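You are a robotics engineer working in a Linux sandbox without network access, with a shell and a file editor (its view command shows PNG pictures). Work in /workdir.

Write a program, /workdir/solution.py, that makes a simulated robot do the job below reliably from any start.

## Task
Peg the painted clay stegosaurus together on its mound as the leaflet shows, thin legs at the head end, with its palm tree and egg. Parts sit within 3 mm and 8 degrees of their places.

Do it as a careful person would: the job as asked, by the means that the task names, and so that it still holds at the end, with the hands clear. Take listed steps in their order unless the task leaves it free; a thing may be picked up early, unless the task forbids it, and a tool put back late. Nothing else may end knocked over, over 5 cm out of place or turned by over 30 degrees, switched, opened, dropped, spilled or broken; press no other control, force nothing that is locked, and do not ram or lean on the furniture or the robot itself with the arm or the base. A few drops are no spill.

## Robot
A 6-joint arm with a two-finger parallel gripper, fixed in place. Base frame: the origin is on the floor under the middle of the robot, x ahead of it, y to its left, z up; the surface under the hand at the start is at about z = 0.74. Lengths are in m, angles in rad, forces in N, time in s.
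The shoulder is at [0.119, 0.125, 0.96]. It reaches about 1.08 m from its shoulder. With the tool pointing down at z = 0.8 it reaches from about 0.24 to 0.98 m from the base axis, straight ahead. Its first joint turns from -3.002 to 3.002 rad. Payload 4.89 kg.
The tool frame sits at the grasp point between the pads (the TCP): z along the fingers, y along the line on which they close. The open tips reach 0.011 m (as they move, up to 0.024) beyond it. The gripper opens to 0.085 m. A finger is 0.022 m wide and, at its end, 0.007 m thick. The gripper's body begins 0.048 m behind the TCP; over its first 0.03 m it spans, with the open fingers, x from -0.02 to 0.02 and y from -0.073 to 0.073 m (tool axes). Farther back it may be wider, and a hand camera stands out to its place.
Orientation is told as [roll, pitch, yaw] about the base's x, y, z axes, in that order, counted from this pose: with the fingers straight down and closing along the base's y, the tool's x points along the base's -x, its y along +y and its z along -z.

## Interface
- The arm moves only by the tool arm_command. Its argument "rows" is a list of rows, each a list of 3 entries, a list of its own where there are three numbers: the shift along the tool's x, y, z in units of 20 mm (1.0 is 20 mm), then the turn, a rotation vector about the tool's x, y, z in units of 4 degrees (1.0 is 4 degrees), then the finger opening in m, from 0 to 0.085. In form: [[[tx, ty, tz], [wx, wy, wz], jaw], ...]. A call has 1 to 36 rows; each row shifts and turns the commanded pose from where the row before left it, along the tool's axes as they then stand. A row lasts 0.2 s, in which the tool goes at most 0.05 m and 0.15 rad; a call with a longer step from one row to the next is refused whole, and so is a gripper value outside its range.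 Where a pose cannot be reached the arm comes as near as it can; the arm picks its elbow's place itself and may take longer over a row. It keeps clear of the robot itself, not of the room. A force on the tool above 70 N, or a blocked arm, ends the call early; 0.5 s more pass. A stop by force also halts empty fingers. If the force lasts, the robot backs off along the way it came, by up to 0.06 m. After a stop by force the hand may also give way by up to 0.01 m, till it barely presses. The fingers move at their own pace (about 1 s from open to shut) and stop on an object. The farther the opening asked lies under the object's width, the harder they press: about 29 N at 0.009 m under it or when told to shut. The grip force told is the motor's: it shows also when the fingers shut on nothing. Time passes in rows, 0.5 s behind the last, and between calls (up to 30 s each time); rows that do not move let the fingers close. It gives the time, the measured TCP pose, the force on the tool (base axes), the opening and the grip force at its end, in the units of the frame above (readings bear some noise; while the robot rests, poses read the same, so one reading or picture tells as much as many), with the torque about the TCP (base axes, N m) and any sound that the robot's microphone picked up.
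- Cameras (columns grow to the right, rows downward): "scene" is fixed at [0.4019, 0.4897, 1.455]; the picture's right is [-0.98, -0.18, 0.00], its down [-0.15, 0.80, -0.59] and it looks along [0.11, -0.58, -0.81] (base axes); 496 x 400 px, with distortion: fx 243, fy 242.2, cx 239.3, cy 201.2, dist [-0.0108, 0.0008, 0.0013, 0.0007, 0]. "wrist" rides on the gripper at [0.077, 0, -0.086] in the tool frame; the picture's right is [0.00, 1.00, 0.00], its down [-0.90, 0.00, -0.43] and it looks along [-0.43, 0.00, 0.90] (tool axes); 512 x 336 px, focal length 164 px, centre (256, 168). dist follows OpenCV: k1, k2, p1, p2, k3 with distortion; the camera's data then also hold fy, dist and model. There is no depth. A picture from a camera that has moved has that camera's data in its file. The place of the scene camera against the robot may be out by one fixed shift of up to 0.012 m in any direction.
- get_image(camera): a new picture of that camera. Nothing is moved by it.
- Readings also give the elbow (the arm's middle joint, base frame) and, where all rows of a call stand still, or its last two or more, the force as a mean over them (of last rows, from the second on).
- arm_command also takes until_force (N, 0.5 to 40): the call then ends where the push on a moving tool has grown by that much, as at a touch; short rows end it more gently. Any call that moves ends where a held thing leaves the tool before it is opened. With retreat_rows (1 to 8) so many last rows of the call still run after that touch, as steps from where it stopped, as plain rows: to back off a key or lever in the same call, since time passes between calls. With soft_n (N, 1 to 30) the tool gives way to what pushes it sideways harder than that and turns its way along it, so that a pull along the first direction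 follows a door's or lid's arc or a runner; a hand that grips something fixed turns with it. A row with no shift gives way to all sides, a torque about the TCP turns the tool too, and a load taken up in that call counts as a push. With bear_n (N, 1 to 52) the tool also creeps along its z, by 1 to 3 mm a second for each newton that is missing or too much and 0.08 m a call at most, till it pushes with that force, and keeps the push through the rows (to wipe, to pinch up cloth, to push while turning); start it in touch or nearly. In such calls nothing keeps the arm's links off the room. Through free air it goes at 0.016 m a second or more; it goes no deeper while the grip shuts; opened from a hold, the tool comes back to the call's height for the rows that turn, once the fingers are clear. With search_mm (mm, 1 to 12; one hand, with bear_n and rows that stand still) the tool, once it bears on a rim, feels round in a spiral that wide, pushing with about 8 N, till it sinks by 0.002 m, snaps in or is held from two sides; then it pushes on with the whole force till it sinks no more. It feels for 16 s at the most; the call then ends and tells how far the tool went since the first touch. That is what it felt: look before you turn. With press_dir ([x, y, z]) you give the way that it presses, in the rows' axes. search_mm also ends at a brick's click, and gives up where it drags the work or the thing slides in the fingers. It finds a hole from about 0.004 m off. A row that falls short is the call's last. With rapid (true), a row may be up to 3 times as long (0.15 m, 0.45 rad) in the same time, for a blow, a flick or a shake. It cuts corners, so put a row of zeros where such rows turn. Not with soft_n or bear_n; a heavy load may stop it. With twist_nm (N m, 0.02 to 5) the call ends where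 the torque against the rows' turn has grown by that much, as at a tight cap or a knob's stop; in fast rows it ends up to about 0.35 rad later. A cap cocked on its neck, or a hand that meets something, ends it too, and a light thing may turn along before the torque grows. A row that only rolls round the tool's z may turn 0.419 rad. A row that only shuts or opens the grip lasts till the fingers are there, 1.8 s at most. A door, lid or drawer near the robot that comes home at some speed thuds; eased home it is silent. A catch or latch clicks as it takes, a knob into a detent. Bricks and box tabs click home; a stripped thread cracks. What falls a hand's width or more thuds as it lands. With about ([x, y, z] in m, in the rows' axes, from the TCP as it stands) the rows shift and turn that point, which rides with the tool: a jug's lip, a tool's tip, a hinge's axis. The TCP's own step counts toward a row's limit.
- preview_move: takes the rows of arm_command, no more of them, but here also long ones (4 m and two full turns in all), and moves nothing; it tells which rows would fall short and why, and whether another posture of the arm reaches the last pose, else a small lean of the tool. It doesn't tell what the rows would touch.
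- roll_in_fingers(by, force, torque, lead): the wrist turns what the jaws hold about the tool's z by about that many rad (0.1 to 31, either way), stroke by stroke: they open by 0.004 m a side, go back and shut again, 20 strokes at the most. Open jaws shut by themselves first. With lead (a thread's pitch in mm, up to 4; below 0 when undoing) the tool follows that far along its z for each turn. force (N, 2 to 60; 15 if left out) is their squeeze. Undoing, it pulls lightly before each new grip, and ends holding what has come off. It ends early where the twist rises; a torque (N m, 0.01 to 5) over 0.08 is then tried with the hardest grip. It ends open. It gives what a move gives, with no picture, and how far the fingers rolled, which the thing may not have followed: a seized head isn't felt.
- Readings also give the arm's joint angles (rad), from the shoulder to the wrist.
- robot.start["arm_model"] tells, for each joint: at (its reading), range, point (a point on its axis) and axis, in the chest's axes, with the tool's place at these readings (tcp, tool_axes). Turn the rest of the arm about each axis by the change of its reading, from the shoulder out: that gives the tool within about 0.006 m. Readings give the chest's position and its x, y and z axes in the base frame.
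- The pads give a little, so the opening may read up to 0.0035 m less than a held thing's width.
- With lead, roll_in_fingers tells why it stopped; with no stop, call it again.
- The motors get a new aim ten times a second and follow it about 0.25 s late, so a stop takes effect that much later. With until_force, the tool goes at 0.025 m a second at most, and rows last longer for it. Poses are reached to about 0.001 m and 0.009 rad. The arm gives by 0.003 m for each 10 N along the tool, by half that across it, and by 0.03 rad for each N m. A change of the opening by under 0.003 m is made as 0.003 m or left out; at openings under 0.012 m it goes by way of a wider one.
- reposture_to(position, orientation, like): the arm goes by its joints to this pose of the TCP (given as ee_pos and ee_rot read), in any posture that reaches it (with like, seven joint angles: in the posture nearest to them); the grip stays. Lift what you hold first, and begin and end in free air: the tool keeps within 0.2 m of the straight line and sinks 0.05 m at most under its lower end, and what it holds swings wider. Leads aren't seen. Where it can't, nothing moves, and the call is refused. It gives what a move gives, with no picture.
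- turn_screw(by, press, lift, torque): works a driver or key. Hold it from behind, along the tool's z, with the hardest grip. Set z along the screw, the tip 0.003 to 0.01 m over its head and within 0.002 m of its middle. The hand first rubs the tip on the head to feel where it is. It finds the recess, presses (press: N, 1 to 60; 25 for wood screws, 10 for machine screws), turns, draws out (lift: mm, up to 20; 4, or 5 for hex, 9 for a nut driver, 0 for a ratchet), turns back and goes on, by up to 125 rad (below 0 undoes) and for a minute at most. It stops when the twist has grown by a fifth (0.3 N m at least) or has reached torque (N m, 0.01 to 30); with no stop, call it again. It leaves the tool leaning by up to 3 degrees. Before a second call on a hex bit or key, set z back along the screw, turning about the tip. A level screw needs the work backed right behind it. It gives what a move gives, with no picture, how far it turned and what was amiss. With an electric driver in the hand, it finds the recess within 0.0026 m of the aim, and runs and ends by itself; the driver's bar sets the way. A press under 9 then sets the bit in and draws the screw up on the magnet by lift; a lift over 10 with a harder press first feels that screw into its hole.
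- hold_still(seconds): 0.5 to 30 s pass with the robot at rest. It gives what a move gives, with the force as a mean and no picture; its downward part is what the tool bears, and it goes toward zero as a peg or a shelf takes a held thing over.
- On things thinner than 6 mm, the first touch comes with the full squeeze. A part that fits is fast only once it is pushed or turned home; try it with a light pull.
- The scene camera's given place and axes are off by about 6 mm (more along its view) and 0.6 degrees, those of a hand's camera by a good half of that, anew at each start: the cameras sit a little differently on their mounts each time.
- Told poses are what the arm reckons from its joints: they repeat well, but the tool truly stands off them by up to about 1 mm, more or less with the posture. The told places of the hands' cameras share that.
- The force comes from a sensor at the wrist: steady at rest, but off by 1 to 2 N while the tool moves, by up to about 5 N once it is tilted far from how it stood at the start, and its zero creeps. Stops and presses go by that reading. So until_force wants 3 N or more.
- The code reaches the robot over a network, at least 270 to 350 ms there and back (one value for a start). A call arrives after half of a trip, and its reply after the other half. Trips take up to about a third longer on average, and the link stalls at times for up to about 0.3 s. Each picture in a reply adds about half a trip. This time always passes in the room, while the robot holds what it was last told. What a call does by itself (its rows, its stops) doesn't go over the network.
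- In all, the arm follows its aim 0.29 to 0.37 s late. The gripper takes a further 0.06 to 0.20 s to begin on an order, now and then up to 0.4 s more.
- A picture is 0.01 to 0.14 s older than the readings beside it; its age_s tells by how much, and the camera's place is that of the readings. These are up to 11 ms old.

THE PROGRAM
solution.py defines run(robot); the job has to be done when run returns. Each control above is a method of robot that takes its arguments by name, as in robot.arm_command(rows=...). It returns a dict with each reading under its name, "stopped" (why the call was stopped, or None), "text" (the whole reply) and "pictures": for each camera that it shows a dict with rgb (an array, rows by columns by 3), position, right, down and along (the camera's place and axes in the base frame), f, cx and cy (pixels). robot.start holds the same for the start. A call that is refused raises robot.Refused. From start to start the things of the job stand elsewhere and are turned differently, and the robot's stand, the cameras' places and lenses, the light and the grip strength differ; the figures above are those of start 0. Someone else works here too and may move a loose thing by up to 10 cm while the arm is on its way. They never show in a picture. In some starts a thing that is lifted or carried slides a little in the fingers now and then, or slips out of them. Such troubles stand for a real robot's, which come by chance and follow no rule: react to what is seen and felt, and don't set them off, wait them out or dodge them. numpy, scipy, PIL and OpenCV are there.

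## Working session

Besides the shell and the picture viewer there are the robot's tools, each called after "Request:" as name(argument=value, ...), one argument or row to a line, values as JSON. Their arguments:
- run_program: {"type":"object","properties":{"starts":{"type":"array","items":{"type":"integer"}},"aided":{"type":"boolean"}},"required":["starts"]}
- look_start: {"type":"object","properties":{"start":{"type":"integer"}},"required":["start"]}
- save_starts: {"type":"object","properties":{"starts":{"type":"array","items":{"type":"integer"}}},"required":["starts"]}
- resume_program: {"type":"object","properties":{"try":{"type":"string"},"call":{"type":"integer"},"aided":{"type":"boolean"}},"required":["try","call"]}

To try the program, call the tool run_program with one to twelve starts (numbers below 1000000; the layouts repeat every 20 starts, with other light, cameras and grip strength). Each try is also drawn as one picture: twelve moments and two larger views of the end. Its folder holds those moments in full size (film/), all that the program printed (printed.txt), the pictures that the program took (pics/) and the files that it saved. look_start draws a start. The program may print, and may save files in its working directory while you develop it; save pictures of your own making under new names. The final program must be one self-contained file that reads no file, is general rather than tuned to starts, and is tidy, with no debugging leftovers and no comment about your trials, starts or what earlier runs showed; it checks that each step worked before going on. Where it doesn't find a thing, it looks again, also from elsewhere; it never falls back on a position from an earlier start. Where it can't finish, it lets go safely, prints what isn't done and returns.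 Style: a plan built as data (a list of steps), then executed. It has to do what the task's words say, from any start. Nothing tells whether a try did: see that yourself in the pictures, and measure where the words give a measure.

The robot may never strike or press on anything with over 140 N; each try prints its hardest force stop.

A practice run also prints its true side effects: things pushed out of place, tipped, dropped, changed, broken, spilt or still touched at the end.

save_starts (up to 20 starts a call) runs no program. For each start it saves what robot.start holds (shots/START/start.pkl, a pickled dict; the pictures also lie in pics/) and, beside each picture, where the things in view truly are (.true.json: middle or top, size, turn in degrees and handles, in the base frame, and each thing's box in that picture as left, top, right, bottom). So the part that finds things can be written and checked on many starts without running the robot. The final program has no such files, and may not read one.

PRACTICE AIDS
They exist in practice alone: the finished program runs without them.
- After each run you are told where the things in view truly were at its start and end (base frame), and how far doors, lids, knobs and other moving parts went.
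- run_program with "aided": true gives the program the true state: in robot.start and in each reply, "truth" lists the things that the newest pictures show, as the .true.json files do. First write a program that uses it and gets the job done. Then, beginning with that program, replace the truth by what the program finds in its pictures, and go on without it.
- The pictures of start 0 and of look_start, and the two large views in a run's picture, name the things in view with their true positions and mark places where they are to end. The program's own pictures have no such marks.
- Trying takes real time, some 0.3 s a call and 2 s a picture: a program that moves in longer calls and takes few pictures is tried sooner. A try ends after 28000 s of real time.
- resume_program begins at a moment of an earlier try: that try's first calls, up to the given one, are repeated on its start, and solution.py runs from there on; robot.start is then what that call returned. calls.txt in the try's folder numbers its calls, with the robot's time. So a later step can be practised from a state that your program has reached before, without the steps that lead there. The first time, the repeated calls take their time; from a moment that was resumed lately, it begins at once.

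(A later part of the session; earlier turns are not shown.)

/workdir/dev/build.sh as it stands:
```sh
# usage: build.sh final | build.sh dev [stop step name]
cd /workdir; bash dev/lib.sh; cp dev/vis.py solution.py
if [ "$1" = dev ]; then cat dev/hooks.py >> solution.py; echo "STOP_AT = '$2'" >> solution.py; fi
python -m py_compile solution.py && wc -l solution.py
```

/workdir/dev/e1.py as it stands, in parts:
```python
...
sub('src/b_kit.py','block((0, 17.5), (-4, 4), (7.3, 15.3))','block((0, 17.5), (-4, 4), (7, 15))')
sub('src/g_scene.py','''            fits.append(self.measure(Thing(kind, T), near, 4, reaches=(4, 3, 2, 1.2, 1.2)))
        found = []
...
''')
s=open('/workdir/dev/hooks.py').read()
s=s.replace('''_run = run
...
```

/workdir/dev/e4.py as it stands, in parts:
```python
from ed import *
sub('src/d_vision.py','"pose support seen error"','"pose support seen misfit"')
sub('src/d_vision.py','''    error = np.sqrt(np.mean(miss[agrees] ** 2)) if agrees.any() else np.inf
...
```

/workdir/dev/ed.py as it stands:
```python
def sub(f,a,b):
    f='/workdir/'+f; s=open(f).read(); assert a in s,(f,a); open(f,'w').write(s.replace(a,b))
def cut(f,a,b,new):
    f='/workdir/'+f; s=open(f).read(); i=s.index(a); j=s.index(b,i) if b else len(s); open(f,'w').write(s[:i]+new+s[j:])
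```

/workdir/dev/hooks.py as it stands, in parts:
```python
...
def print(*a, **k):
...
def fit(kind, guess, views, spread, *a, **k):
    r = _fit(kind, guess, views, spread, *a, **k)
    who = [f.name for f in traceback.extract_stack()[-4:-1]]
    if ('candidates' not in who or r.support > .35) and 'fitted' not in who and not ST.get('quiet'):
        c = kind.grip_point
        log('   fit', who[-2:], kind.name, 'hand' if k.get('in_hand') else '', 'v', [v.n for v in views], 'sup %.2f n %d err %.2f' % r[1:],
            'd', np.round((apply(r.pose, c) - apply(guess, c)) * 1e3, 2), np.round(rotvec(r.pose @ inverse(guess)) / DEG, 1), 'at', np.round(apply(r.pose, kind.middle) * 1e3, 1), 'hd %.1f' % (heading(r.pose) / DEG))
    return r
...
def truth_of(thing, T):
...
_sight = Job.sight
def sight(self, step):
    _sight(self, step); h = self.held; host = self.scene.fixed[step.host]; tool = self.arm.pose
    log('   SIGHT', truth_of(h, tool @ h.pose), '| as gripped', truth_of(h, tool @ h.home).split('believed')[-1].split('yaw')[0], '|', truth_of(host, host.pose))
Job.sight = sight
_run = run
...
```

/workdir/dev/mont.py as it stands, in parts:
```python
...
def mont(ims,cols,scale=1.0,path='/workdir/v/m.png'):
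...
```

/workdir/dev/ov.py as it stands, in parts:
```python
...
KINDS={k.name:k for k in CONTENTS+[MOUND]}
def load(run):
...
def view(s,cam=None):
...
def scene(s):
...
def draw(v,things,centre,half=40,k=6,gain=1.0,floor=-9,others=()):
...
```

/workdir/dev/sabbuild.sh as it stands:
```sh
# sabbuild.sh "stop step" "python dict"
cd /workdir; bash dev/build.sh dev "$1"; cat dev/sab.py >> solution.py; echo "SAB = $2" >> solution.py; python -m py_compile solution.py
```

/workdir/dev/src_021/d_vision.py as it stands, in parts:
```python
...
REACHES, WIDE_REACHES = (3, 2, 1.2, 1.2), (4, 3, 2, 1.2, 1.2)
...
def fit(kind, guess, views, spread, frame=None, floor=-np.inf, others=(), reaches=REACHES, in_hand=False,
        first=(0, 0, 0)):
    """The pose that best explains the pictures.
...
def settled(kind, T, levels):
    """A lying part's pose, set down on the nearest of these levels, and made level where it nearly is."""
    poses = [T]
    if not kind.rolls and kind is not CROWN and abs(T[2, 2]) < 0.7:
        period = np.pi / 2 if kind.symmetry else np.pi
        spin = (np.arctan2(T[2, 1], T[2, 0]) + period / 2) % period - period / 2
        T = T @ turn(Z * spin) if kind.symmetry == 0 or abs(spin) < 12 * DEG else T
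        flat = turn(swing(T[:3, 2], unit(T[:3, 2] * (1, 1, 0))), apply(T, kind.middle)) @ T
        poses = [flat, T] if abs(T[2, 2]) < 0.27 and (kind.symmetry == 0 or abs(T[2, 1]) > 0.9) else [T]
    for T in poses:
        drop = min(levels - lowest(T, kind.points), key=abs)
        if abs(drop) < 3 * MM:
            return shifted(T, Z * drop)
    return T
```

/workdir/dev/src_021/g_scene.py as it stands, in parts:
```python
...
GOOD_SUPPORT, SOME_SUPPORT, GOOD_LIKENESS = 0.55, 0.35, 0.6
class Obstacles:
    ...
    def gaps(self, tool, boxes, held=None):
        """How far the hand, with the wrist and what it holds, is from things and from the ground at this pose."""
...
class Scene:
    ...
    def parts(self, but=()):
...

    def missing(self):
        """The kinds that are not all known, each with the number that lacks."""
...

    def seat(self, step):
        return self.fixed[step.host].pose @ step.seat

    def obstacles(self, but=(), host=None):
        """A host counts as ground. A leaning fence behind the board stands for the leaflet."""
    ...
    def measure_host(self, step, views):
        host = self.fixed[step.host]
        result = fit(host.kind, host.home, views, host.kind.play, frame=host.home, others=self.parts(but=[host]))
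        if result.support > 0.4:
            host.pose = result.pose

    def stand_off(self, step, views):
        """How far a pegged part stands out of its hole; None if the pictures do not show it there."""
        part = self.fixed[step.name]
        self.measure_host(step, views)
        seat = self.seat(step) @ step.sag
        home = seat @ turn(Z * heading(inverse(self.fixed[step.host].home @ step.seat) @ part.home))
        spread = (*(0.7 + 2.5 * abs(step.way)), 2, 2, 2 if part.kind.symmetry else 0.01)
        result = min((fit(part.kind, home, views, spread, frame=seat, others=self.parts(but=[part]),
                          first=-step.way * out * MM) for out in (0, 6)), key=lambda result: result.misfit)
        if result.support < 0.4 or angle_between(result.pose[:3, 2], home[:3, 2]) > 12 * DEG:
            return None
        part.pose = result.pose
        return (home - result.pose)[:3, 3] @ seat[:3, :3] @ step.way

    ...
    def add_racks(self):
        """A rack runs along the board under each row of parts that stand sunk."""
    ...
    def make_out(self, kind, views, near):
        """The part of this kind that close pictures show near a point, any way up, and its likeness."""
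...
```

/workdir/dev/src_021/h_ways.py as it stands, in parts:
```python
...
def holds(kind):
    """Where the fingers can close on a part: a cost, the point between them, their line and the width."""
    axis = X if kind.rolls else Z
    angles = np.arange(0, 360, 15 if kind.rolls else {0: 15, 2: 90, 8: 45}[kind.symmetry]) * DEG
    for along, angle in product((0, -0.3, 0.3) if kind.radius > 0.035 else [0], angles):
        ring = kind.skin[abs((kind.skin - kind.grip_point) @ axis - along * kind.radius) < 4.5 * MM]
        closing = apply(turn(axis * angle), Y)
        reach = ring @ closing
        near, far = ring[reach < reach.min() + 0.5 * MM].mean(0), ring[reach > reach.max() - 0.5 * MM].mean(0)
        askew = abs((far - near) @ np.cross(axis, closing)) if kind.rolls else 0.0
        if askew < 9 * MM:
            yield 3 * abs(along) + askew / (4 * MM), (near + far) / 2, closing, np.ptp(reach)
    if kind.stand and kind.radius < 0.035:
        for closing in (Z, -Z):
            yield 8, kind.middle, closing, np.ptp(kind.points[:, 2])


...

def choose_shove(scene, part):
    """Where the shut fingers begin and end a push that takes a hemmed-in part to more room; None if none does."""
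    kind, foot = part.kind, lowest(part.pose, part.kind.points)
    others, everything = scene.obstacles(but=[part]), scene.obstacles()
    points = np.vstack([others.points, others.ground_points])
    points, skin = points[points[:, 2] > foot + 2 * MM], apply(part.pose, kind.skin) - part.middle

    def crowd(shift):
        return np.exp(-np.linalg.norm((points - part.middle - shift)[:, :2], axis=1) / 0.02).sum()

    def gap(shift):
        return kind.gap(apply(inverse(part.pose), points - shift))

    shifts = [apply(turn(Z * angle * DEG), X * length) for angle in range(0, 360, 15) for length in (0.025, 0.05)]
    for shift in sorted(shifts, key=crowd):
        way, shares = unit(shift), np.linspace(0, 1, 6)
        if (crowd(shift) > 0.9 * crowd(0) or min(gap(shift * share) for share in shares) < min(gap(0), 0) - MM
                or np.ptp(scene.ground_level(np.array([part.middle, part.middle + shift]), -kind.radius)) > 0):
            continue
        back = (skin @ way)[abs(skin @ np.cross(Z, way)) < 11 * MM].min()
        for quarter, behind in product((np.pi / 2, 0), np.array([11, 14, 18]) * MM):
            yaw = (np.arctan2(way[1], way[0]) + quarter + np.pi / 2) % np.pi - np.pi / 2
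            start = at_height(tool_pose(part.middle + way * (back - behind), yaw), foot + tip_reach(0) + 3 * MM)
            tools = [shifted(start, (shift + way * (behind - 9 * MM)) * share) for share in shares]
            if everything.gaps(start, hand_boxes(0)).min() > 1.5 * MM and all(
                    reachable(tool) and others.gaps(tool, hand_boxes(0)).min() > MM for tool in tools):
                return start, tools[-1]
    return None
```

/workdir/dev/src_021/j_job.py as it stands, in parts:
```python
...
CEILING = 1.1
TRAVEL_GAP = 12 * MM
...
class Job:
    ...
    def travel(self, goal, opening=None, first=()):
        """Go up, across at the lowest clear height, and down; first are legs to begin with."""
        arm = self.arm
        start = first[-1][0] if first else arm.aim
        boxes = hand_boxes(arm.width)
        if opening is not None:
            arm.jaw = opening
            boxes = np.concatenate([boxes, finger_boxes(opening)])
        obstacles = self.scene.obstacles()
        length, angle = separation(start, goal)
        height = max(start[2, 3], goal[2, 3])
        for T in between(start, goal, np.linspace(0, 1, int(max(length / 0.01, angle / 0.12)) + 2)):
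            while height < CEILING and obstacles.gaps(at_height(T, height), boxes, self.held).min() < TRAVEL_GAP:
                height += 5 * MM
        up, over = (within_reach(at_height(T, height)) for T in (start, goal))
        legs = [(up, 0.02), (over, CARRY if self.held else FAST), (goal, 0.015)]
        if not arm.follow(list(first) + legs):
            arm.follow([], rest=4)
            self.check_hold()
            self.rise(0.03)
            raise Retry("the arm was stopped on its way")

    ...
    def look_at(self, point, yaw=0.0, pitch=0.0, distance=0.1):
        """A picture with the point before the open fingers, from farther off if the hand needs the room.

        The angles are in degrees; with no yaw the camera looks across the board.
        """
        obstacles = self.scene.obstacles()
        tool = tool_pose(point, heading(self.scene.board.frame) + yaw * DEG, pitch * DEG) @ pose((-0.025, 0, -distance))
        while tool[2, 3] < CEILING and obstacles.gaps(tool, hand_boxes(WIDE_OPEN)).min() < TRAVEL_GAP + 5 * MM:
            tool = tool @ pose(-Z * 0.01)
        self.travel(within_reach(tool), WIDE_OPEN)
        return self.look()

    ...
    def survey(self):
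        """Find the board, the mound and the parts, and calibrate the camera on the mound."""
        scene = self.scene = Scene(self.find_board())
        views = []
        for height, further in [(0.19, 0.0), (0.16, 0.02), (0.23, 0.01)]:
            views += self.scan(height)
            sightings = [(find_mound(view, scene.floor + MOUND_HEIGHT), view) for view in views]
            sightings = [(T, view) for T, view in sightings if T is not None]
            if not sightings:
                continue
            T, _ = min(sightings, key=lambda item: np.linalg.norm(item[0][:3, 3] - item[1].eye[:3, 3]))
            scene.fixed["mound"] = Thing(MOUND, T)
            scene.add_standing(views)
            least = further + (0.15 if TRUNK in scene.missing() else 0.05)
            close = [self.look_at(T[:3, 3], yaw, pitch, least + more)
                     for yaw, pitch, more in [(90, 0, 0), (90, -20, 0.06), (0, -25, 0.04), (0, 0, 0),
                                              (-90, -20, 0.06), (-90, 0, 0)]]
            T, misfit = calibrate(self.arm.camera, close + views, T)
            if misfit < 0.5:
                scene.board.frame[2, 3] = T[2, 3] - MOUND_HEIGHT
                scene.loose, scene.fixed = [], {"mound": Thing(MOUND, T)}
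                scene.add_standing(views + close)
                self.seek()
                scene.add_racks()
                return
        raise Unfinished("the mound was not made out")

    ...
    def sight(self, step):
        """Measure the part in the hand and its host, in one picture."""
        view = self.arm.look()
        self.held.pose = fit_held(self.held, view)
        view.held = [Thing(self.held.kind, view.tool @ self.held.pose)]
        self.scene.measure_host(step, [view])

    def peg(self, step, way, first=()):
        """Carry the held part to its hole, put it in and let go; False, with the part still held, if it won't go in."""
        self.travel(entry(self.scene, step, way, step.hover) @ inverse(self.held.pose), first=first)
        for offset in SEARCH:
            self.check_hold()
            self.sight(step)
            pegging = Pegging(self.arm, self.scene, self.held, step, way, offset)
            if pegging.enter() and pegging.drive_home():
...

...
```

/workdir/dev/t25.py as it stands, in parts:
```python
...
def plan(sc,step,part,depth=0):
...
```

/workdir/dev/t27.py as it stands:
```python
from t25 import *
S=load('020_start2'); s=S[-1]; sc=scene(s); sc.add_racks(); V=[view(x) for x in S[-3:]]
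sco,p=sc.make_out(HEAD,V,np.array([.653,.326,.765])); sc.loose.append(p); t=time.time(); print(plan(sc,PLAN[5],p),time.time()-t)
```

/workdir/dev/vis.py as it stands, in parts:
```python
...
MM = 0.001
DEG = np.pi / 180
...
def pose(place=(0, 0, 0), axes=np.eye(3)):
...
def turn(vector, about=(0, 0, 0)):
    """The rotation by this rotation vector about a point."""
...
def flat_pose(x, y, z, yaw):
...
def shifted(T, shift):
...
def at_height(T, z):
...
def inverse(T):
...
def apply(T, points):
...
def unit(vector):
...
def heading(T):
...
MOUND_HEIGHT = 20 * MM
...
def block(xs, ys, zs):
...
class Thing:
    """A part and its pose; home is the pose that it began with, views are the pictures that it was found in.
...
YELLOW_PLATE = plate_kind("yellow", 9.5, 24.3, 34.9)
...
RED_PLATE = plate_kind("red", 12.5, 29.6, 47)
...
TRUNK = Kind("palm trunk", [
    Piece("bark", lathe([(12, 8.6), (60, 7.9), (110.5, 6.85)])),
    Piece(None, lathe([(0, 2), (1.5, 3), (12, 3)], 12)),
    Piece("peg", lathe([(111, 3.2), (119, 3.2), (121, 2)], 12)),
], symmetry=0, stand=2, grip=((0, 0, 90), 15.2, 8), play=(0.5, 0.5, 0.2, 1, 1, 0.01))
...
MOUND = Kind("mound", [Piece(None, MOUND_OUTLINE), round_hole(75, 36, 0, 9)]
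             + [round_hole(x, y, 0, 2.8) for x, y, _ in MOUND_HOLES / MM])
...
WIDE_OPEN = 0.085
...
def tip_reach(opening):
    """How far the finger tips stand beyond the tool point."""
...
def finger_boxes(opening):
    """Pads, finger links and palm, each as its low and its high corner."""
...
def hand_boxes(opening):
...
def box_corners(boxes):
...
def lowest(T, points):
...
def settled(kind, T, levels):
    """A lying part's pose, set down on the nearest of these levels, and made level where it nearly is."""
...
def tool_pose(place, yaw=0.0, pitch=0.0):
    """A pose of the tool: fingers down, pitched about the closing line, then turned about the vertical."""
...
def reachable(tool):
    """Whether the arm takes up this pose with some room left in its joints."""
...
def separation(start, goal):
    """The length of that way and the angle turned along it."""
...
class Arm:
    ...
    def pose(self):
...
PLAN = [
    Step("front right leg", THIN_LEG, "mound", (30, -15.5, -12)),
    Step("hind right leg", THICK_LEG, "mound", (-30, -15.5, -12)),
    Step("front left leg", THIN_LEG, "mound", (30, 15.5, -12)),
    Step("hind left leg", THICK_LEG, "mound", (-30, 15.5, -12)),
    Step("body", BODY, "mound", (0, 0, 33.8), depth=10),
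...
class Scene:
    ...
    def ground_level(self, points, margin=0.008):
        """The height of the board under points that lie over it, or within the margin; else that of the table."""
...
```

View /workdir/v/a.png

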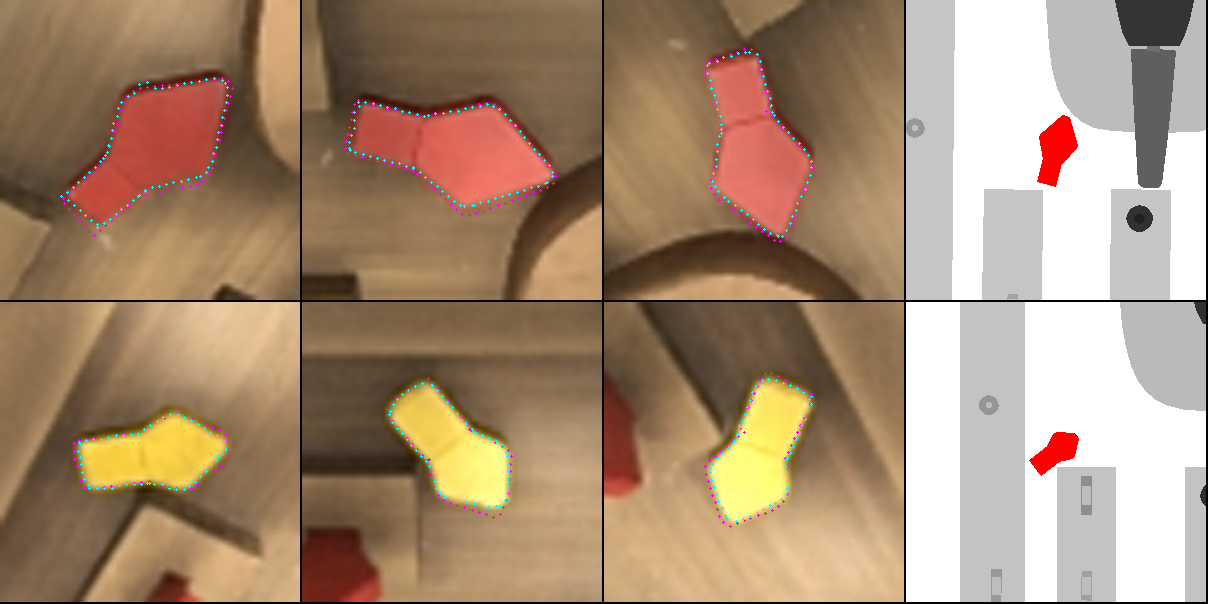

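```bash
cd /workdir/dev; python - <<'E'
from ed import *
sub('src/d_vision.py','''        if abs(drop) < 3 * MM:
''','''        if abs(drop) < (5.5 if kind.symmetry or T is poses[-1] else 3) * MM:
''')
sub('src/h_ways.py','''        back = (skin @ way)[abs(skin @ np.cross(Z, way)) < 11 * MM].min()
        for quarter, behind in product((np.pi / 2, 0), np.array([11, 14, 18]) * MM):
            yaw = (np.arctan2(way[1], way[0]) + quarter + np.pi / 2) % np.pi - np.pi / 2
            start = at_height(tool_pose(part.middle + way * (back - behind), yaw), foot + tip_reach(0) + 3 * MM)
''','''        for aside, quarter, behind in product(np.array([0, -9, 9]) * MM, (np.pi / 2, 0), np.array([11, 15, 19]) * MM):
            back = (skin @ way)[abs(skin @ np.cross(Z, way) - aside) < 11 * MM].min()
            yaw = (np.arctan2(way[1], way[0]) + quarter + np.pi / 2) % np.pi - np.pi / 2
            place = part.middle + way * (back - behind) + np.cross(Z, way) * aside
            start = at_height(tool_pose(place, yaw), foot + tip_reach(0) + 3 * MM)
''')
sub('src/h_ways.py','''    for along, angle in product((0, -0.3, 0.3) if kind.radius > 0.035 else [0], angles):''','''    alongs = (0, -0.3, 0.3) if kind.radius > 0.035 else (0, -0.9) if kind.symmetry == 2 else [0]
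    for along, angle in product(alongs, angles):''')
# keep clear of parts whose places are not known
sub('src/j_job.py','''        obstacles = self.scene.obstacles()
        tool = tool_pose(point,''','''        obstacles, boxes = self.scene.obstacles(), hand_boxes(WIDE_OPEN)
        tool = tool_pose(point,''')
sub('src/j_job.py','''        while tool[2, 3] < CEILING and obstacles.gaps(tool, hand_boxes(WIDE_OPEN)).min() < TRAVEL_GAP + 5 * MM:
''','''        while tool[2, 3] < CEILING and (obstacles.gaps(tool, boxes).min() < TRAVEL_GAP + 5 * MM
                                        or lowest(tool, box_corners(boxes)) < self.scene.unknown_height()):
''')
sub('src/g_scene.py','''    def seat(self, step):''','''    def unknown_height(self):
        """How high a missing part may reach."""
        heights = [kind.points[:, 2].max() for kind in self.missing()]
        return self.floor + (MOUND_HEIGHT + max(heights) if heights else 0)

    def seat(self, step):''')
sub('src/j_job.py','''            least = further + (0.15 if TRUNK in scene.missing() else 0.05)
            close = [self.look_at(T[:3, 3], yaw, pitch, least + more)''','''            close = [self.look_at(T[:3, 3], yaw, pitch, least + more)''')
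sub('src/j_job.py','for height, further in [(0.19, 0.0), (0.16, 0.02), (0.23, 0.01)]:','for height, least in [(0.19, 0.05), (0.16, 0.07), (0.23, 0.06)]:')
sub('src/g_scene.py','''        host = self.fixed[step.host]
        result = fit(host.kind, host.home, views, host.kind.play, frame=host.home, others=self.parts(but=[host]))
        if result.support > 0.4:
            host.pose = result.pose
''','''        """Measure what a part goes into; False if the pictures show that it is not where it was."""
        host = self.fixed[step.host]
        result = fit(host.kind, host.home, views, host.kind.play, frame=host.home, others=self.parts(but=[host]))
        if result.support > 0.4:
            host.pose = result.pose
        return result.support > 0.3 or result.seen < 10

    def find_host(self, step, views):
        """Search round about for a host that has slid, and take along what stands with it; False if it is not seen."""
        host = self.fixed[step.host]
        fits = [fit(host.kind, host.home, views, (20, 20, 0.05, 0.01, 0.01, 2), frame=pose(host.home[:3, 3]),
                    others=self.parts(but=[host]), reaches=WIDE_REACHES, first=(x, y, 0))
                for x, y in product(np.arange(-24, 25, 6) * MM, repeat=2)]
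        best = max(fits, key=lambda one: one.support * (one.seen >= 10) - 8 * separation(one.pose, host.home)[0])
        if best.support < GOOD_SUPPORT or best.seen < 10:
            return False
        change = best.pose @ inverse(host.home)
        for thing in self.fixed.values():
            if (thing.kind.name == "rack") == (host.kind.name == "rack"):
                thing.pose, thing.home = change @ thing.pose, change @ thing.home
        return True
''')
sub('src/g_scene.py','''- 8 * separation(one.pose, host.home)[0])''','''
                   - 8 * np.linalg.norm((one.pose - host.home)[:3, 3]))''')
sub('src/g_scene.py','''(one.seen >= 10) 
''','''(one.seen >= 10)
''')
sub('src/j_job.py','''        """Measure the part in the hand and its host, in one picture."""''','''        """Measure the part in the hand and its host, in one picture; False if the host is not to be seen."""''')
sub('src/j_job.py','''        self.scene.measure_host(step, [view])
''','''        return self.scene.measure_host(step, [view]) or self.scene.find_host(step, [view])
''')
sub('src/j_job.py','''            self.sight(step)
''','''            if not self.sight(step):
                break
''')
sub('dev/hooks.py',"    _sight(self, step); h =","    ok = _sight(self, step); h =")
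sub('dev/hooks.py',"'|', truth_of(host, host.pose))\n","'|', truth_of(host, host.pose), '' if ok else 'HOST LOST')\n    return ok\n")
sub('dev/hooks.py',"if ('candidates' not in who or r.support > .35) and","if ('candidates' not in who or r.support > .35) and 'find_host' not in who and")
E
bash lib.sh; export OMP_NUM_THREADS=1; cat > t29.py <<'E'
from t25 import *
for r,k,c in [('021_start10',RED_PLATE,(.672,-.019,.755)),('021_start11',YELLOW_PLATE,(.623,-.036,.755))]:
    S=load(r); s=S[-1]; sc0=scene([x for x in S if x['step']][0]); sc0.add_racks(); sc=scene(s); sc.slots=sc0.slots; sc.fixed.update({n:t for n,t in sc0.fixed.items() if 'rack' in n}); V=[view(x) for x in S[-3:]]
    sco,p=sc.make_out(k,V,np.array(c)); sc.loose.append(p); t=time.time(); print(p.middle*1e3,plan(sc,[s for s in PLAN if s.kind is k][0],p),time.time()-t)
E
cat > t30.py <<'E'
from ov import *
import time
for r,name,pick in [('021_start14','palm trunk',0),('015_start35','tail',-1),('015_start35','tail',-25),('015_start35','tail',-40)]:
    S=load(r); s=[x for x in S if x['step']==name and 'sight' in ' '.join(x['who'])][pick]; sc=scene(s); st=[x for x in PLAN if x.name==name][0]
    v=view(s); v.held=[Thing(KINDS[s['held'][0]],v.tool@s['held'][1])]; h=sc.fixed[st.host]; a=h.pose[:3,3]*1e3; t=time.time()
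    print(r,sc.measure_host(st,[v]),sc.find_host(st,[v]),a,h.pose[:3,3]*1e3,heading(h.pose)/DEG,[(t['centre'],t['yaw']) for t in s['truth'] if 'body' in t['name']],time.time()-t)
E
python t29.py & python t30.py; wait
```

```text
021_start14 False False [739.04 121.14 772.1 ] [739.04 121.14 772.1 ] 90.07321440736729 [([0.719, 0.115, 0.834], -93.0)] 3.2201666831970215
015_start35 False False [738.73 127.34 806.27] [738.73 127.34 806.27] 88.97138882595965 [([0.738, 0.131, 0.834], -91.0)] 3.0768849849700928
015_start35 True True [738.44 124.19 806.44] [738.52 125.09 806.5 ] 88.27959357645396 [([0.738, 0.124, 0.834], -91.0)] 2.70827054977417
015_start35 True True [738.51 123.67 806.3 ] [738.   123.92 806.45] 88.8329247688149 [([0.738, 0.123, 0.834], -91.0)] 3.7882158756256104
[672.99 -19.03 758.08] NO ROOM 17.867409467697144
[622.45 -36.11 759.01] shove [ 0. 56.] yaw -90 lean 0 -> shove [ 0. 52.] yaw 0 lean 0 -> NO ROOM 39.34880566596985
```

```bash
cd /workdir/dev; grep -n "def settled" -A18 vis.py; grep -n "def settle(" -B4 -A6 vis.py; cat lib.sh; ls -la vis.py __pycache__ 2>/dev/null | head
```

```text
891:def settled(kind, T, levels):
892-    """A lying part's pose, set down on the nearest of these levels, and made level where it nearly is."""
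893-    poses = [T]
894-    if not kind.rolls and kind is not CROWN and abs(T[2, 2]) < 0.7:
895-        period = np.pi / 2 if kind.symmetry else np.pi
896-        spin = (np.arctan2(T[2, 1], T[2, 0]) + period / 2) % period - period / 2
897-        T = T @ turn(Z * spin) if kind.symmetry == 0 or abs(spin) < 12 * DEG else T
898-        flat = turn(swing(T[:3, 2], unit(T[:3, 2] * (1, 1, 0))), apply(T, kind.middle)) @ T
899-        poses = [flat, T] if abs(T[2, 2]) < 0.27 and (kind.symmetry == 0 or abs(T[2, 1]) > 0.9) else [T]
900-    for T in poses:
901-        drop = min(levels - lowest(T, kind.points), key=abs)
902-        if abs(drop) < (5.5 if kind.symmetry or T is poses[-1] else 3) * MM:
903-            return shifted(T, Z * drop)
904-    return T
905-
906-
907-# ---------------------------------------------------------------------------------------------
908-# The arm
909-# ---------------------------------------------------------------------------------------------
1165-
1166-    def lies(self, part):
1167-        return not part.standing and part not in self.fixed.values()
1168-
1169:    def settle(self, part):
1170-        if self.lies(part):
1171-            levels = self.floor + np.array([-BOARD_THICKNESS, 0, RACK_HEIGHT, MOUND_HEIGHT])
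1172-            part.pose = settled(part.kind, part.pose, levels)
1173-
1174-    def measure_host(self, step, views):
1175-        """Measure what a part goes into; False if the pictures show that it is not where it was."""
cd /workdir; python - <<'P'
import glob
open('dev/vis.py','w').write('\n\n'.join(open(f).read().strip('\n')+'\n' for f in sorted(glob.glob('src/*.py'))))
P
-rw-r--r-- 1 agent agent 101795 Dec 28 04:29 vis.py
```

```bash
cd /workdir/dev; export OMP_NUM_THREADS=1; python - <<'E'
from t25 import *
r,k,c='021_start10',RED_PLATE,(.672,-.019,.755)
S=load(r); s=S[-1]; sc=scene(s); V=[view(x) for x in S[-3:]]
print([(p.kind.name,p.middle*1e3) for p in sc.loose if p.kind is k])
sco,p=sc.make_out(k,V,np.array(c)); print(p.pose,p.middle*1e3,lowest(p.pose,k.points),sc.floor); print(settled(k,p.pose,sc.floor+np.array([-.012,0,.014,.02])))
E
```

```text
[]
[[-0.91 -0.31  0.28  0.67]
 [ 0.27  0.09  0.96 -0.04]
 [-0.32  0.95  0.    0.76]
 [ 0.    0.    0.    1.  ]] [672.99 -19.03 758.08] 0.7510246074920514 0.7510246074920514
[[-0.91 -0.31  0.28  0.67]
 [ 0.27  0.09  0.96 -0.04]
 [-0.32  0.95  0.    0.76]
 [ 0.    0.    0.    1.  ]]
```

```bash
cd /workdir/dev; python - <<'E'
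from ed import *
sub('src/d_vision.py','''        T = T @ turn(Z * spin) if kind.symmetry == 0 or abs(spin) < 12 * DEG else T
''','''        if kind.symmetry == 0 or abs(spin) < (25 if abs(T[2, 1]) > 0.7 else 12) * DEG:
            T = T @ turn(Z * spin)
''')
sub('src/g_scene.py','if best.support < GOOD_SUPPORT or best.seen < 10:','if best.support < 0.45 or best.seen < 10:')
E
bash lib.sh; export OMP_NUM_THREADS=1; cat > t31.py <<'E'
from ov import *
S=load('021_start14'); s=[x for x in S if x['step']=='palm trunk' and 'sight' in ' '.join(x['who'])][0]; sc=scene(s); v=view(s); v.held=[Thing(KINDS[s['held'][0]],v.tool@s['held'][1])]
h=sc.fixed['mound']; T=flat_pose(.7195,.1155,h.pose[2,3],87*DEG)
print(fit(MOUND,T,[v],(2,2,.05,.01,.01,1),others=sc.parts())[1:])
mont([draw(v,[Thing(MOUND,T)],(.76,.06,.772),half=120,k=3,others=sc.parts()),draw(v,[h],(.76,.06,.772),half=120,k=3,others=sc.parts())],2,1,'/workdir/v/a.png')
E
python t29.py & (python t30.py | cut -c1-200; python t31.py); wait
```

```text
021_start14 False False [739.04 121.14 772.1 ] [739.04 121.14 772.1 ] 90.07321440736729 [([0.719, 0.115, 0.834], -93.0)] 3.1973862648010254
015_start35 False False [738.73 127.34 806.27] [738.73 127.34 806.27] 88.97138882595965 [([0.738, 0.131, 0.834], -91.0)] 3.242361545562744
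015_start35 True True [738.44 124.19 806.44] [738.52 125.09 806.5 ] 88.27959357645396 [([0.738, 0.124, 0.834], -91.0)] 2.8570680618286133
015_start35 True True [738.51 123.67 806.3 ] [738.   123.92 806.45] 88.8329247688149 [([0.738, 0.123, 0.834], -91.0)] 3.843341588973999
(np.float64(0.16393442622950818), 61, np.float64(1.8838981123226604))
[672.99 -19.03 754.22] NO ROOM 21.496752738952637
[622.45 -36.11 755.82] shove [ 0. 56.] yaw -90 lean 0 -> lay pick yaw 38 lean 0 place yaw -0 lean 0 at [597. 323. 756.] tilt 90 w 19 tip 2.7 side 11.0 22.460047483444214
```

View /workdir/v/a.png

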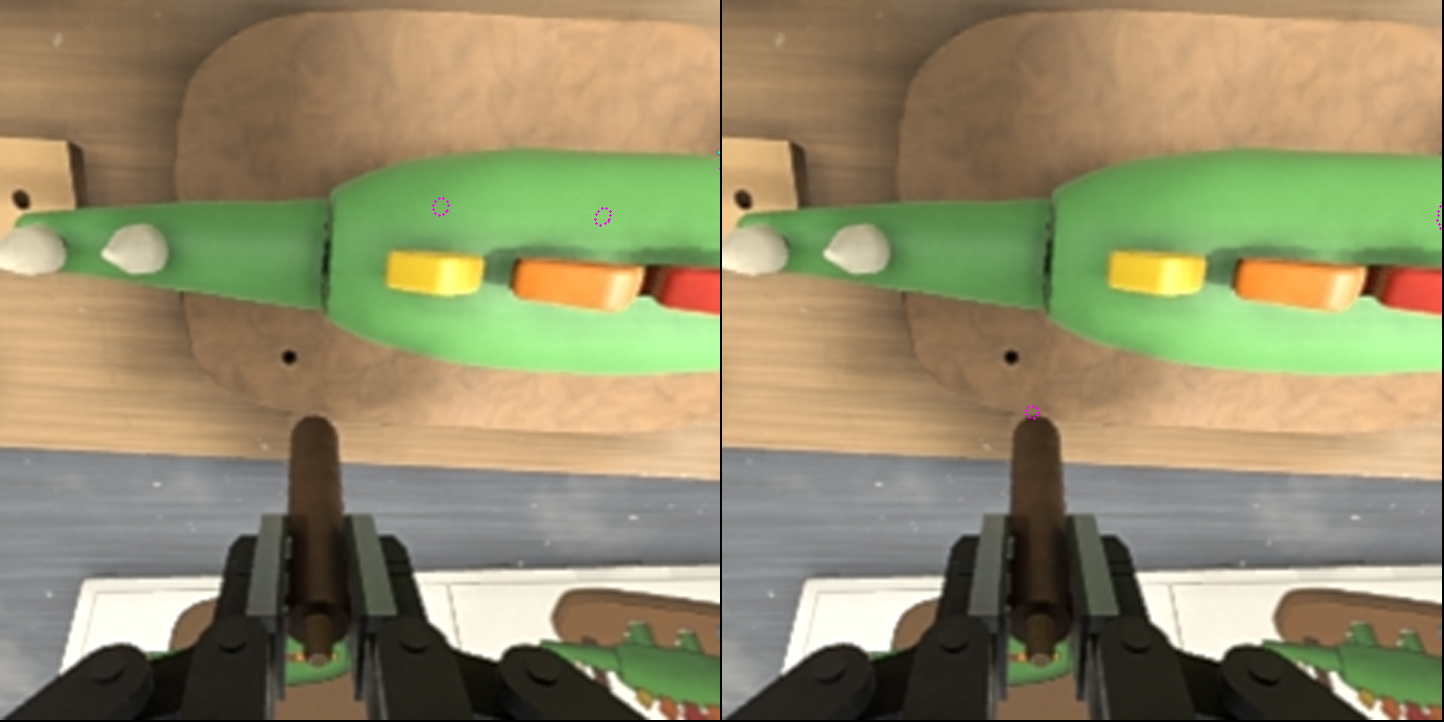

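```bash
cd /workdir/dev; python - <<'E'
from ed import *
cut('src/g_scene.py','''        host = self.fixed[step.host]
        fits = [fit(''','    def stand_off','''        host = self.fixed[step.host]
        work = [thing for thing in self.fixed.values() if (thing.kind.name == "rack") == (host.kind.name == "rack")]

        def tried(shift):
            others = [Thing(part.kind, shifted(part.pose, shift)) for part in self.parts(but=[host]) if part in work]
            result = fit(host.kind, shifted(host.home, shift), views, (4, 4, 0.05, 0.01, 0.01, 2), others=others,
                         reaches=WIDE_REACHES)
            return result.support * (result.seen >= 10) - 8 * np.linalg.norm(shift), result.pose

        shifts = block(range(-24, 25, 4), range(-24, 25, 4), [0])
        merit, T = max(map(tried, shifts), key=lambda item: item[0])
        if merit < 0.4:
            return False
        change = T @ inverse(host.home)
        for thing in work:
            thing.pose, thing.home = change @ thing.pose, change @ thing.home
        return True

''')
E
bash lib.sh; export OMP_NUM_THREADS=1; python t30.py | cut -c1-200
```

```text
021_start14 False True [739.04 121.14 772.1 ] [718.97 114.26 772.1 ] 87.39321316270582 [([0.719, 0.115, 0.834], -93.0)] 6.744330406188965
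015_start35 False True [738.73 127.34 806.27] [738.64 132.25 806.27] 89.12104739042503 [([0.738, 0.131, 0.834], -91.0)] 4.943319320678711
015_start35 True True [738.44 124.19 806.44] [738.51 125.09 806.5 ] 88.28751224641174 [([0.738, 0.124, 0.834], -91.0)] 3.992687225341797
015_start35 True True [738.51 123.67 806.3 ] [738.   123.94 806.45] 88.8284216700591 [([0.738, 0.123, 0.834], -91.0)] 5.610129356384277
```

```bash
cd /workdir/dev; python - <<'E'
from ed import *
cut('src/h_ways.py','def choose_shove(',None,'''def shove_starts(part, way):
    """Poses of the shut fingers behind a part that is to be pushed this way, each with its gap to the part."""
    skin, left = apply(part.pose, part.kind.skin), np.cross(Z, way)
    along, across = (skin - part.middle) @ way, (skin - part.middle) @ left
    for lean, aside, quarter, behind in product((0, 15, 30), (0, -9, 9), (np.pi / 2, 0), (11, 15, 19)):
        yaw = (np.arctan2(way[1], way[0]) + quarter + np.pi / 2) % np.pi - np.pi / 2
        tool = turn(left * lean * DEG) @ tool_pose(Z * tip_reach(0), yaw)
        back = along[abs(across - aside * MM) < 11 * MM].min()
        tool = shifted(tool, part.middle + way * (back - behind * MM) + left * aside * MM)
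        height = skin[:, 2].min() + 2.5 * MM - lowest(tool, box_corners(finger_boxes(0)))
        yield shifted(tool, Z * height), (behind - 9) * MM


def choose_shove(scene, part):
    """Where the shut fingers begin and end a push that takes a hemmed-in part to more room; None if none does."""
    kind, shares = part.kind, np.linspace(0, 1, 6)
    others, everything = scene.obstacles(but=[part]), scene.obstacles()
    points = np.vstack([others.points, others.ground_points])
    points = points[points[:, 2] > lowest(part.pose, kind.points) + 2 * MM]

    def crowd(shift):
        return np.exp(-np.linalg.norm((points - part.middle - shift)[:, :2], axis=1) / 0.02).sum()

    def slides_freely(shift):
        gaps = [kind.gap(apply(inverse(part.pose), points - shift * share)) for share in shares]
        levels = scene.ground_level(part.middle + np.outer(shares, shift), -kind.radius)
        return min(gaps) > min(gaps[0], 0) - MM and np.ptp(levels) == 0

    shifts = [apply(turn(Z * angle * DEG), X * length) for angle in range(0, 360, 15) for length in (0.025, 0.05)]
    for shift in sorted(shifts, key=crowd):
        if crowd(shift) < 0.9 * crowd(0) and slides_freely(shift):
            for start, gap in shove_starts(part, unit(shift)):
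                tools = [shifted(start, (shift + unit(shift) * gap) * share) for share in shares]
                if everything.gaps(start, hand_boxes(0)).min() > 1.5 * MM and all(
                        reachable(tool) and others.gaps(tool, hand_boxes(0)).min() > MM for tool in tools):
                    return start, tools[-1]
    return None
''')
E
bash lib.sh; export OMP_NUM_THREADS=1; python t29.py & python t27.py; timeout 400 python t25.py 13 | grep -e shove -e ROOM; wait
```

```text
shove [  0. -56.] yaw 0 lean 0 -> lay pick yaw -82 lean 4 place yaw -90 lean 6 at [778. 306. 774.] tilt 125 w 25 tip 6.0 side 11.0 6.44256067276001
[672.99 -19.03 754.22] shove [-37.  37.] yaw 45 lean 30 -> lay pick yaw -106 lean 20 place yaw -135 lean 20 at [594. 306. 754.] tilt 90 w 25 tip 1.5 side 1.5 38.77817487716675
[622.45 -36.11 755.82] shove [ 0. 56.] yaw -90 lean 0 -> lay pick yaw 38 lean 0 place yaw -0 lean 0 at [597. 323. 756.] tilt 90 w 19 tip 2.7 side 11.0 22.474573850631714
13 palm trunk   [900. -23. 749.] tilt  92: NO ROOM 26s
13 egg          [722. 123. 782.] tilt  81: NO ROOM 44s
13 yellow plate [620. 115. 760.] tilt  81: NO ROOM 10s
13 tail spike   [687. -36. 759.] tilt  90: shove [-54.  14.] yaw -15 lean 30 -> rack pick yaw -87 lean 55 place yaw -87 lean 35 w 12 tip 2.7 side 2.7 56s
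```

```bash
cd /workdir/dev
bash sabbuild.sh "" "{10:{'red plate':(0,0,70,0.1)}, 11:{'front yellow plate':(0,0,70,0)}, 14:{'palm trunk':(0,0,60,0)}, 15:{'front orange plate':(0,0,70,0),'palm trunk':(25,0,60,0.0)}, 16:{'hind yellow plate':(0,0,70,0.4),'outer tail spike':(0,0,65,0)}}"
```

```text
2180 solution.py
```

Request:
run_program(
  starts=[10,11,14,15,16],
  aided=true,
)

```text
start 10: the program ran to its end; ended at 749 s after 345 calls; force stops 0; side effects: none; picture: runs/022_start10/film.png
truly, at the start (base frame, m): thin green leg middle [0.578, 0.225, 0.782], turned -90.0 degrees; thin green leg middle [0.578, 0.125, 0.782], turned -90.0 degrees; thick green leg middle [0.578, 0.075, 0.782], turned -90.0 degrees; thick green leg middle [0.578, 0.175, 0.782], turned -90.0 degrees; green dinosaur body middle [0.773, 0.365, 0.78], turned -90.0 degrees; green dinosaur head middle [0.588, 0.378, 0.765], turned -90.0 degrees; green dinosaur tail middle [0.678, 0.363, 0.764], turned -90.0 degrees; orange back plate middle [0.583, -0.185, 0.774], turned -90.0 degrees; orange back plate middle [0.583, -0.125, 0.774], turned -90.0 degrees; yellow back plate middle [0.643, -0.125, 0.771], turned -90.0 degrees; cream tail spike middle [0.578, -0.005, 0.774], turned -90.0 degrees; brown palm trunk middle [0.728, -0.065, 0.814], turned -90.0 degrees; green palm crown middle [0.793, -0.13, 0.765], turned -90.0 degrees; blue clay egg middle [0.728, -0.185, 0.772], turned -90.0 degrees
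truly, at the end (base frame, m): thin green leg middle [0.723, 0.151, 0.788], turned -90.0 degrees; thick green leg middle [0.723, 0.091, 0.788], turned -89.0 degrees; green dinosaur body middle [0.738, 0.121, 0.834], turned -90.0 degrees; green dinosaur head middle [0.739, 0.217, 0.821], turned -90.0 degrees; green dinosaur tail middle [0.738, 0.011, 0.82], turned -90.0 degrees; yellow back plate middle [0.738, 0.173, 0.86], turned -90.0 degrees; orange back plate middle [0.738, 0.095, 0.869], turned -92.0 degrees; red back plate middle [0.738, 0.122, 0.875], turned -92.0 degrees; orange back plate middle [0.738, 0.149, 0.869], turned -91.0 degrees; yellow back plate middle [0.738, 0.07, 0.86], turned -92.0 degrees; cream tail spike middle [0.739, -0.029, 0.831], turned -90.0 degrees; cream tail spike middle [0.738, 0.0, 0.832], turned -89.0 degrees; brown palm trunk middle [0.781, 0.038, 0.82], turned -90.0 degrees; green palm crown middle [0.78, 0.038, 0.885], turned -90.0 degrees; blue clay egg middle [0.702, 0.195, 0.778], turned -90.0 degrees; brown clay mound middle [0.738, 0.12, 0.762], turned -90.0 degrees
red plate: the red plate slipped out
The stegosaurus is complete.

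start 11: the program ran to its end; ended at 709 s after 351 calls; force stops 0; side effects: none; picture: runs/022_start11/film.png
truly, at the start (base frame, m): thin green leg middle [0.578, 0.225, 0.782], turned -90.0 degrees; thin green leg middle [0.578, 0.125, 0.782], turned -90.0 degrees; thick green leg middle [0.578, 0.075, 0.782], turned -90.0 degrees; thick green leg middle [0.578, 0.175, 0.782], turned -90.0 degrees; green dinosaur body middle [0.773, 0.365, 0.78], turned -90.0 degrees; green dinosaur head middle [0.588, 0.378, 0.765], turned -90.0 degrees; green dinosaur tail middle [0.678, 0.363, 0.764], turned -90.0 degrees; yellow back plate middle [0.583, -0.065, 0.771], turned -90.0 degrees; orange back plate middle [0.583, -0.185, 0.774], turned -90.0 degrees; red back plate middle [0.643, -0.065, 0.778], turned -90.0 degrees; orange back plate middle [0.583, -0.125, 0.774], turned -90.0 degrees; yellow back plate middle [0.643, -0.125, 0.771], turned -90.0 degrees; cream tail spike middle [0.643, -0.185, 0.774], turned -90.0 degrees; cream tail spike middle [0.578, -0.005, 0.774], turned -90.0 degrees; brown palm trunk middle [0.728, -0.065, 0.814], turned -90.0 degrees; green palm crown middle [0.793, -0.13, 0.765], turned -90.0 degrees
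truly, at the end (base frame, m): thin green leg middle [0.722, 0.15, 0.788], turned -90.0 degrees; thick green leg middle [0.723, 0.09, 0.788], turned -90.0 degrees; green dinosaur body middle [0.738, 0.121, 0.834], turned -89.0 degrees; green dinosaur head middle [0.736, 0.217, 0.821], turned -89.0 degrees; green dinosaur tail middle [0.74, 0.011, 0.819], turned -89.0 degrees; yellow back plate middle [0.736, 0.173, 0.86], turned -89.0 degrees; orange back plate middle [0.738, 0.094, 0.869], turned -89.0 degrees; red back plate middle [0.738, 0.121, 0.875], turned -89.0 degrees; orange back plate middle [0.737, 0.148, 0.869], turned -89.0 degrees; yellow back plate middle [0.739, 0.069, 0.86], turned -88.0 degrees; cream tail spike middle [0.74, -0.029, 0.831], turned -90.0 degrees; cream tail spike middle [0.74, -0.001, 0.832], turned -88.0 degrees; brown palm trunk middle [0.781, 0.038, 0.82], turned -89.0 degrees; green palm crown middle [0.782, 0.038, 0.885], turned -91.0 degrees; blue clay egg middle [0.702, 0.195, 0.778], turned -90.0 degrees; brown clay mound middle [0.738, 0.12, 0.762], turned -90.0 degrees
front yellow plate: the yellow plate slipped out
The stegosaurus is complete.

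start 14: the program ran to its end; ended at 683 s after 330 calls; force stops 0; side effects: none; picture: runs/022_start14/film.png
truly, at the start (base frame, m): thin green leg middle [0.578, 0.225, 0.782], turned -90.0 degrees; thin green leg middle [0.578, 0.125, 0.782], turned -90.0 degrees; thick green leg middle [0.578, 0.075, 0.782], turned -90.0 degrees; thick green leg middle [0.578, 0.175, 0.782], turned -90.0 degrees; green dinosaur body middle [0.773, 0.365, 0.78], turned -90.0 degrees; green dinosaur head middle [0.588, 0.378, 0.765], turned -90.0 degrees; green dinosaur tail middle [0.678, 0.363, 0.764], turned -90.0 degrees; yellow back plate middle [0.583, -0.065, 0.771], turned -90.0 degrees; orange back plate middle [0.583, -0.185, 0.774], turned -90.0 degrees; red back plate middle [0.643, -0.065, 0.778], turned -90.0 degrees; orange back plate middle [0.583, -0.125, 0.774], turned -90.0 degrees; yellow back plate middle [0.643, -0.125, 0.771], turned -90.0 degrees; cream tail spike middle [0.578, -0.005, 0.774], turned -90.0 degrees; brown palm trunk middle [0.728, -0.065, 0.814], turned -90.0 degrees; green palm crown middle [0.793, -0.13, 0.765], turned -90.0 degrees; blue clay egg middle [0.728, -0.185, 0.772], turned -90.0 degrees
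truly, at the end (base frame, m): thin green leg middle [0.723, 0.151, 0.788], turned -90.0 degrees; thick green leg middle [0.723, 0.091, 0.788], turned -89.0 degrees; green dinosaur body middle [0.739, 0.122, 0.834], turned -90.0 degrees; green dinosaur head middle [0.739, 0.217, 0.821], turned -90.0 degrees; green dinosaur tail middle [0.74, 0.011, 0.819], turned -89.0 degrees; yellow back plate middle [0.739, 0.174, 0.86], turned -88.0 degrees; orange back plate middle [0.739, 0.095, 0.869], turned -90.0 degrees; red back plate middle [0.739, 0.122, 0.875], turned -89.0 degrees; orange back plate middle [0.739, 0.149, 0.869], turned -88.0 degrees; yellow back plate middle [0.74, 0.07, 0.86], turned -89.0 degrees; cream tail spike middle [0.74, -0.028, 0.831], turned -90.0 degrees; cream tail spike middle [0.74, 0.0, 0.832], turned -89.0 degrees; brown palm trunk middle [0.781, 0.039, 0.82], turned -85.0 degrees; green palm crown middle [0.781, 0.039, 0.885], turned -90.0 degrees; blue clay egg middle [0.702, 0.196, 0.778], turned -90.0 degrees; brown clay mound middle [0.738, 0.121, 0.762], turned -90.0 degrees
palm trunk: the palm trunk slipped out
The stegosaurus is complete.

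start 15: the program ran to its end; ended at 388 s after 177 calls; force stops 0; side effects: none; picture: runs/022_start15/film.png
truly, at the start (base frame, m): thin green leg middle [0.578, 0.225, 0.782], turned -90.0 degrees; thin green leg middle [0.578, 0.125, 0.782], turned -90.0 degrees; thick green leg middle [0.578, 0.075, 0.782], turned -90.0 degrees; thick green leg middle [0.578, 0.175, 0.782], turned -90.0 degrees; green dinosaur body middle [0.773, 0.365, 0.78], turned -90.0 degrees; green dinosaur head middle [0.588, 0.378, 0.765], turned -90.0 degrees; green dinosaur tail middle [0.678, 0.363, 0.764], turned -90.0 degrees; yellow back plate middle [0.583, -0.065, 0.771], turned -90.0 degrees; orange back plate middle [0.583, -0.185, 0.774], turned -90.0 degrees; red back plate middle [0.643, -0.065, 0.778], turned -90.0 degrees; orange back plate middle [0.583, -0.125, 0.774], turned -90.0 degrees; yellow back plate middle [0.643, -0.125, 0.771], turned -90.0 degrees; brown palm trunk middle [0.728, -0.065, 0.814], turned -90.0 degrees; green palm crown middle [0.793, -0.13, 0.765], turned -90.0 degrees; blue clay egg middle [0.728, -0.185, 0.772], turned -90.0 degrees
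truly, at the end (base frame, m): thin green leg middle [0.722, 0.15, 0.788], turned -90.0 degrees; thick green leg middle [0.723, 0.09, 0.788], turned -90.0 degrees; green dinosaur body middle [0.738, 0.121, 0.834], turned -90.0 degrees; green dinosaur head middle [0.738, 0.217, 0.821], turned -90.0 degrees; green dinosaur tail middle [0.738, 0.011, 0.82], turned -90.0 degrees; yellow back plate middle [0.738, 0.173, 0.86], turned -92.0 degrees; orange back plate middle [0.583, -0.185, 0.774], turned -90.0 degrees; red back plate middle [0.643, -0.065, 0.778], turned -90.0 degrees; orange back plate middle [0.611, -0.067, 0.761], turned 35.0 degrees; yellow back plate middle [0.643, -0.125, 0.771], turned -90.0 degrees; cream tail spike middle [0.643, -0.185, 0.774], turned -90.0 degrees; cream tail spike middle [0.578, -0.005, 0.774], turned -90.0 degrees; brown palm trunk middle [0.728, -0.065, 0.814], turned -90.0 degrees; green palm crown middle [0.793, -0.13, 0.765], turned -90.0 degrees; blue clay egg middle [0.728, -0.185, 0.772], turned -90.0 degrees; figure parts board middle [0.688, 0.12, 0.753], turned -90.0 degrees
front orange plate: the orange plate slipped out
Stopped: there is no room for the hand at the front orange plate.
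Not done: front orange plate, red plate, hind orange plate, hind yellow plate, inner tail spike, outer tail spike, egg, palm trunk, palm crown

start 16: the program ran to its end; ended at 1490 s after 704 calls; force stops 0; side effects: none; picture: runs/022_start16/film.png
truly, at the start (base frame, m): thin green leg middle [0.578, 0.225, 0.782], turned -90.0 degrees; thin green leg middle [0.578, 0.125, 0.782], turned -90.0 degrees; thick green leg middle [0.578, 0.075, 0.782], turned -90.0 degrees; thick green leg middle [0.578, 0.175, 0.782], turned -90.0 degrees; green dinosaur body middle [0.773, 0.365, 0.78], turned -90.0 degrees; green dinosaur head middle [0.588, 0.378, 0.765], turned -90.0 degrees; green dinosaur tail middle [0.678, 0.363, 0.764], turned -90.0 degrees; yellow back plate middle [0.583, -0.065, 0.771], turned -90.0 degrees; orange back plate middle [0.583, -0.185, 0.774], turned -90.0 degrees; red back plate middle [0.643, -0.065, 0.778], turned -90.0 degrees; orange back plate middle [0.583, -0.125, 0.774], turned -90.0 degrees; yellow back plate middle [0.643, -0.125, 0.771], turned -90.0 degrees; cream tail spike middle [0.643, -0.185, 0.774], turned -90.0 degrees; cream tail spike middle [0.578, -0.005, 0.774], turned -90.0 degrees; brown palm trunk middle [0.728, -0.065, 0.814], turned -90.0 degrees; green palm crown middle [0.793, -0.13, 0.765], turned -90.0 degrees
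truly, at the end (base frame, m): thin green leg middle [0.723, 0.15, 0.788], turned -90.0 degrees; thick green leg middle [0.723, 0.09, 0.788], turned -80.0 degrees; green dinosaur body middle [0.738, 0.12, 0.834], turned -89.0 degrees; green dinosaur head middle [0.736, 0.215, 0.821], turned -89.0 degrees; green dinosaur tail middle [0.741, 0.01, 0.819], turned -89.0 degrees; yellow back plate middle [0.737, 0.172, 0.86], turned -87.0 degrees; orange back plate middle [0.739, 0.093, 0.869], turned -87.0 degrees; red back plate middle [0.739, 0.12, 0.875], turned -87.0 degrees; orange back plate middle [0.738, 0.147, 0.869], turned -87.0 degrees; yellow back plate middle [0.74, 0.068, 0.86], turned -89.0 degrees; cream tail spike middle [0.741, -0.03, 0.831], turned -145.0 degrees; cream tail spike middle [0.742, -0.002, 0.832], turned -89.0 degrees; brown palm trunk middle [0.781, 0.038, 0.82], turned -90.0 degrees; green palm crown middle [0.781, 0.038, 0.885], turned -90.0 degrees; blue clay egg middle [0.702, 0.195, 0.778], turned -90.0 degrees; brown clay mound middle [0.738, 0.12, 0.762], turned -90.0 degrees
hind yellow plate: the yellow plate slipped out
outer tail spike: the tail spike slipped out
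outer tail spike: the arm was stopped on its way
The stegosaurus is complete.
```

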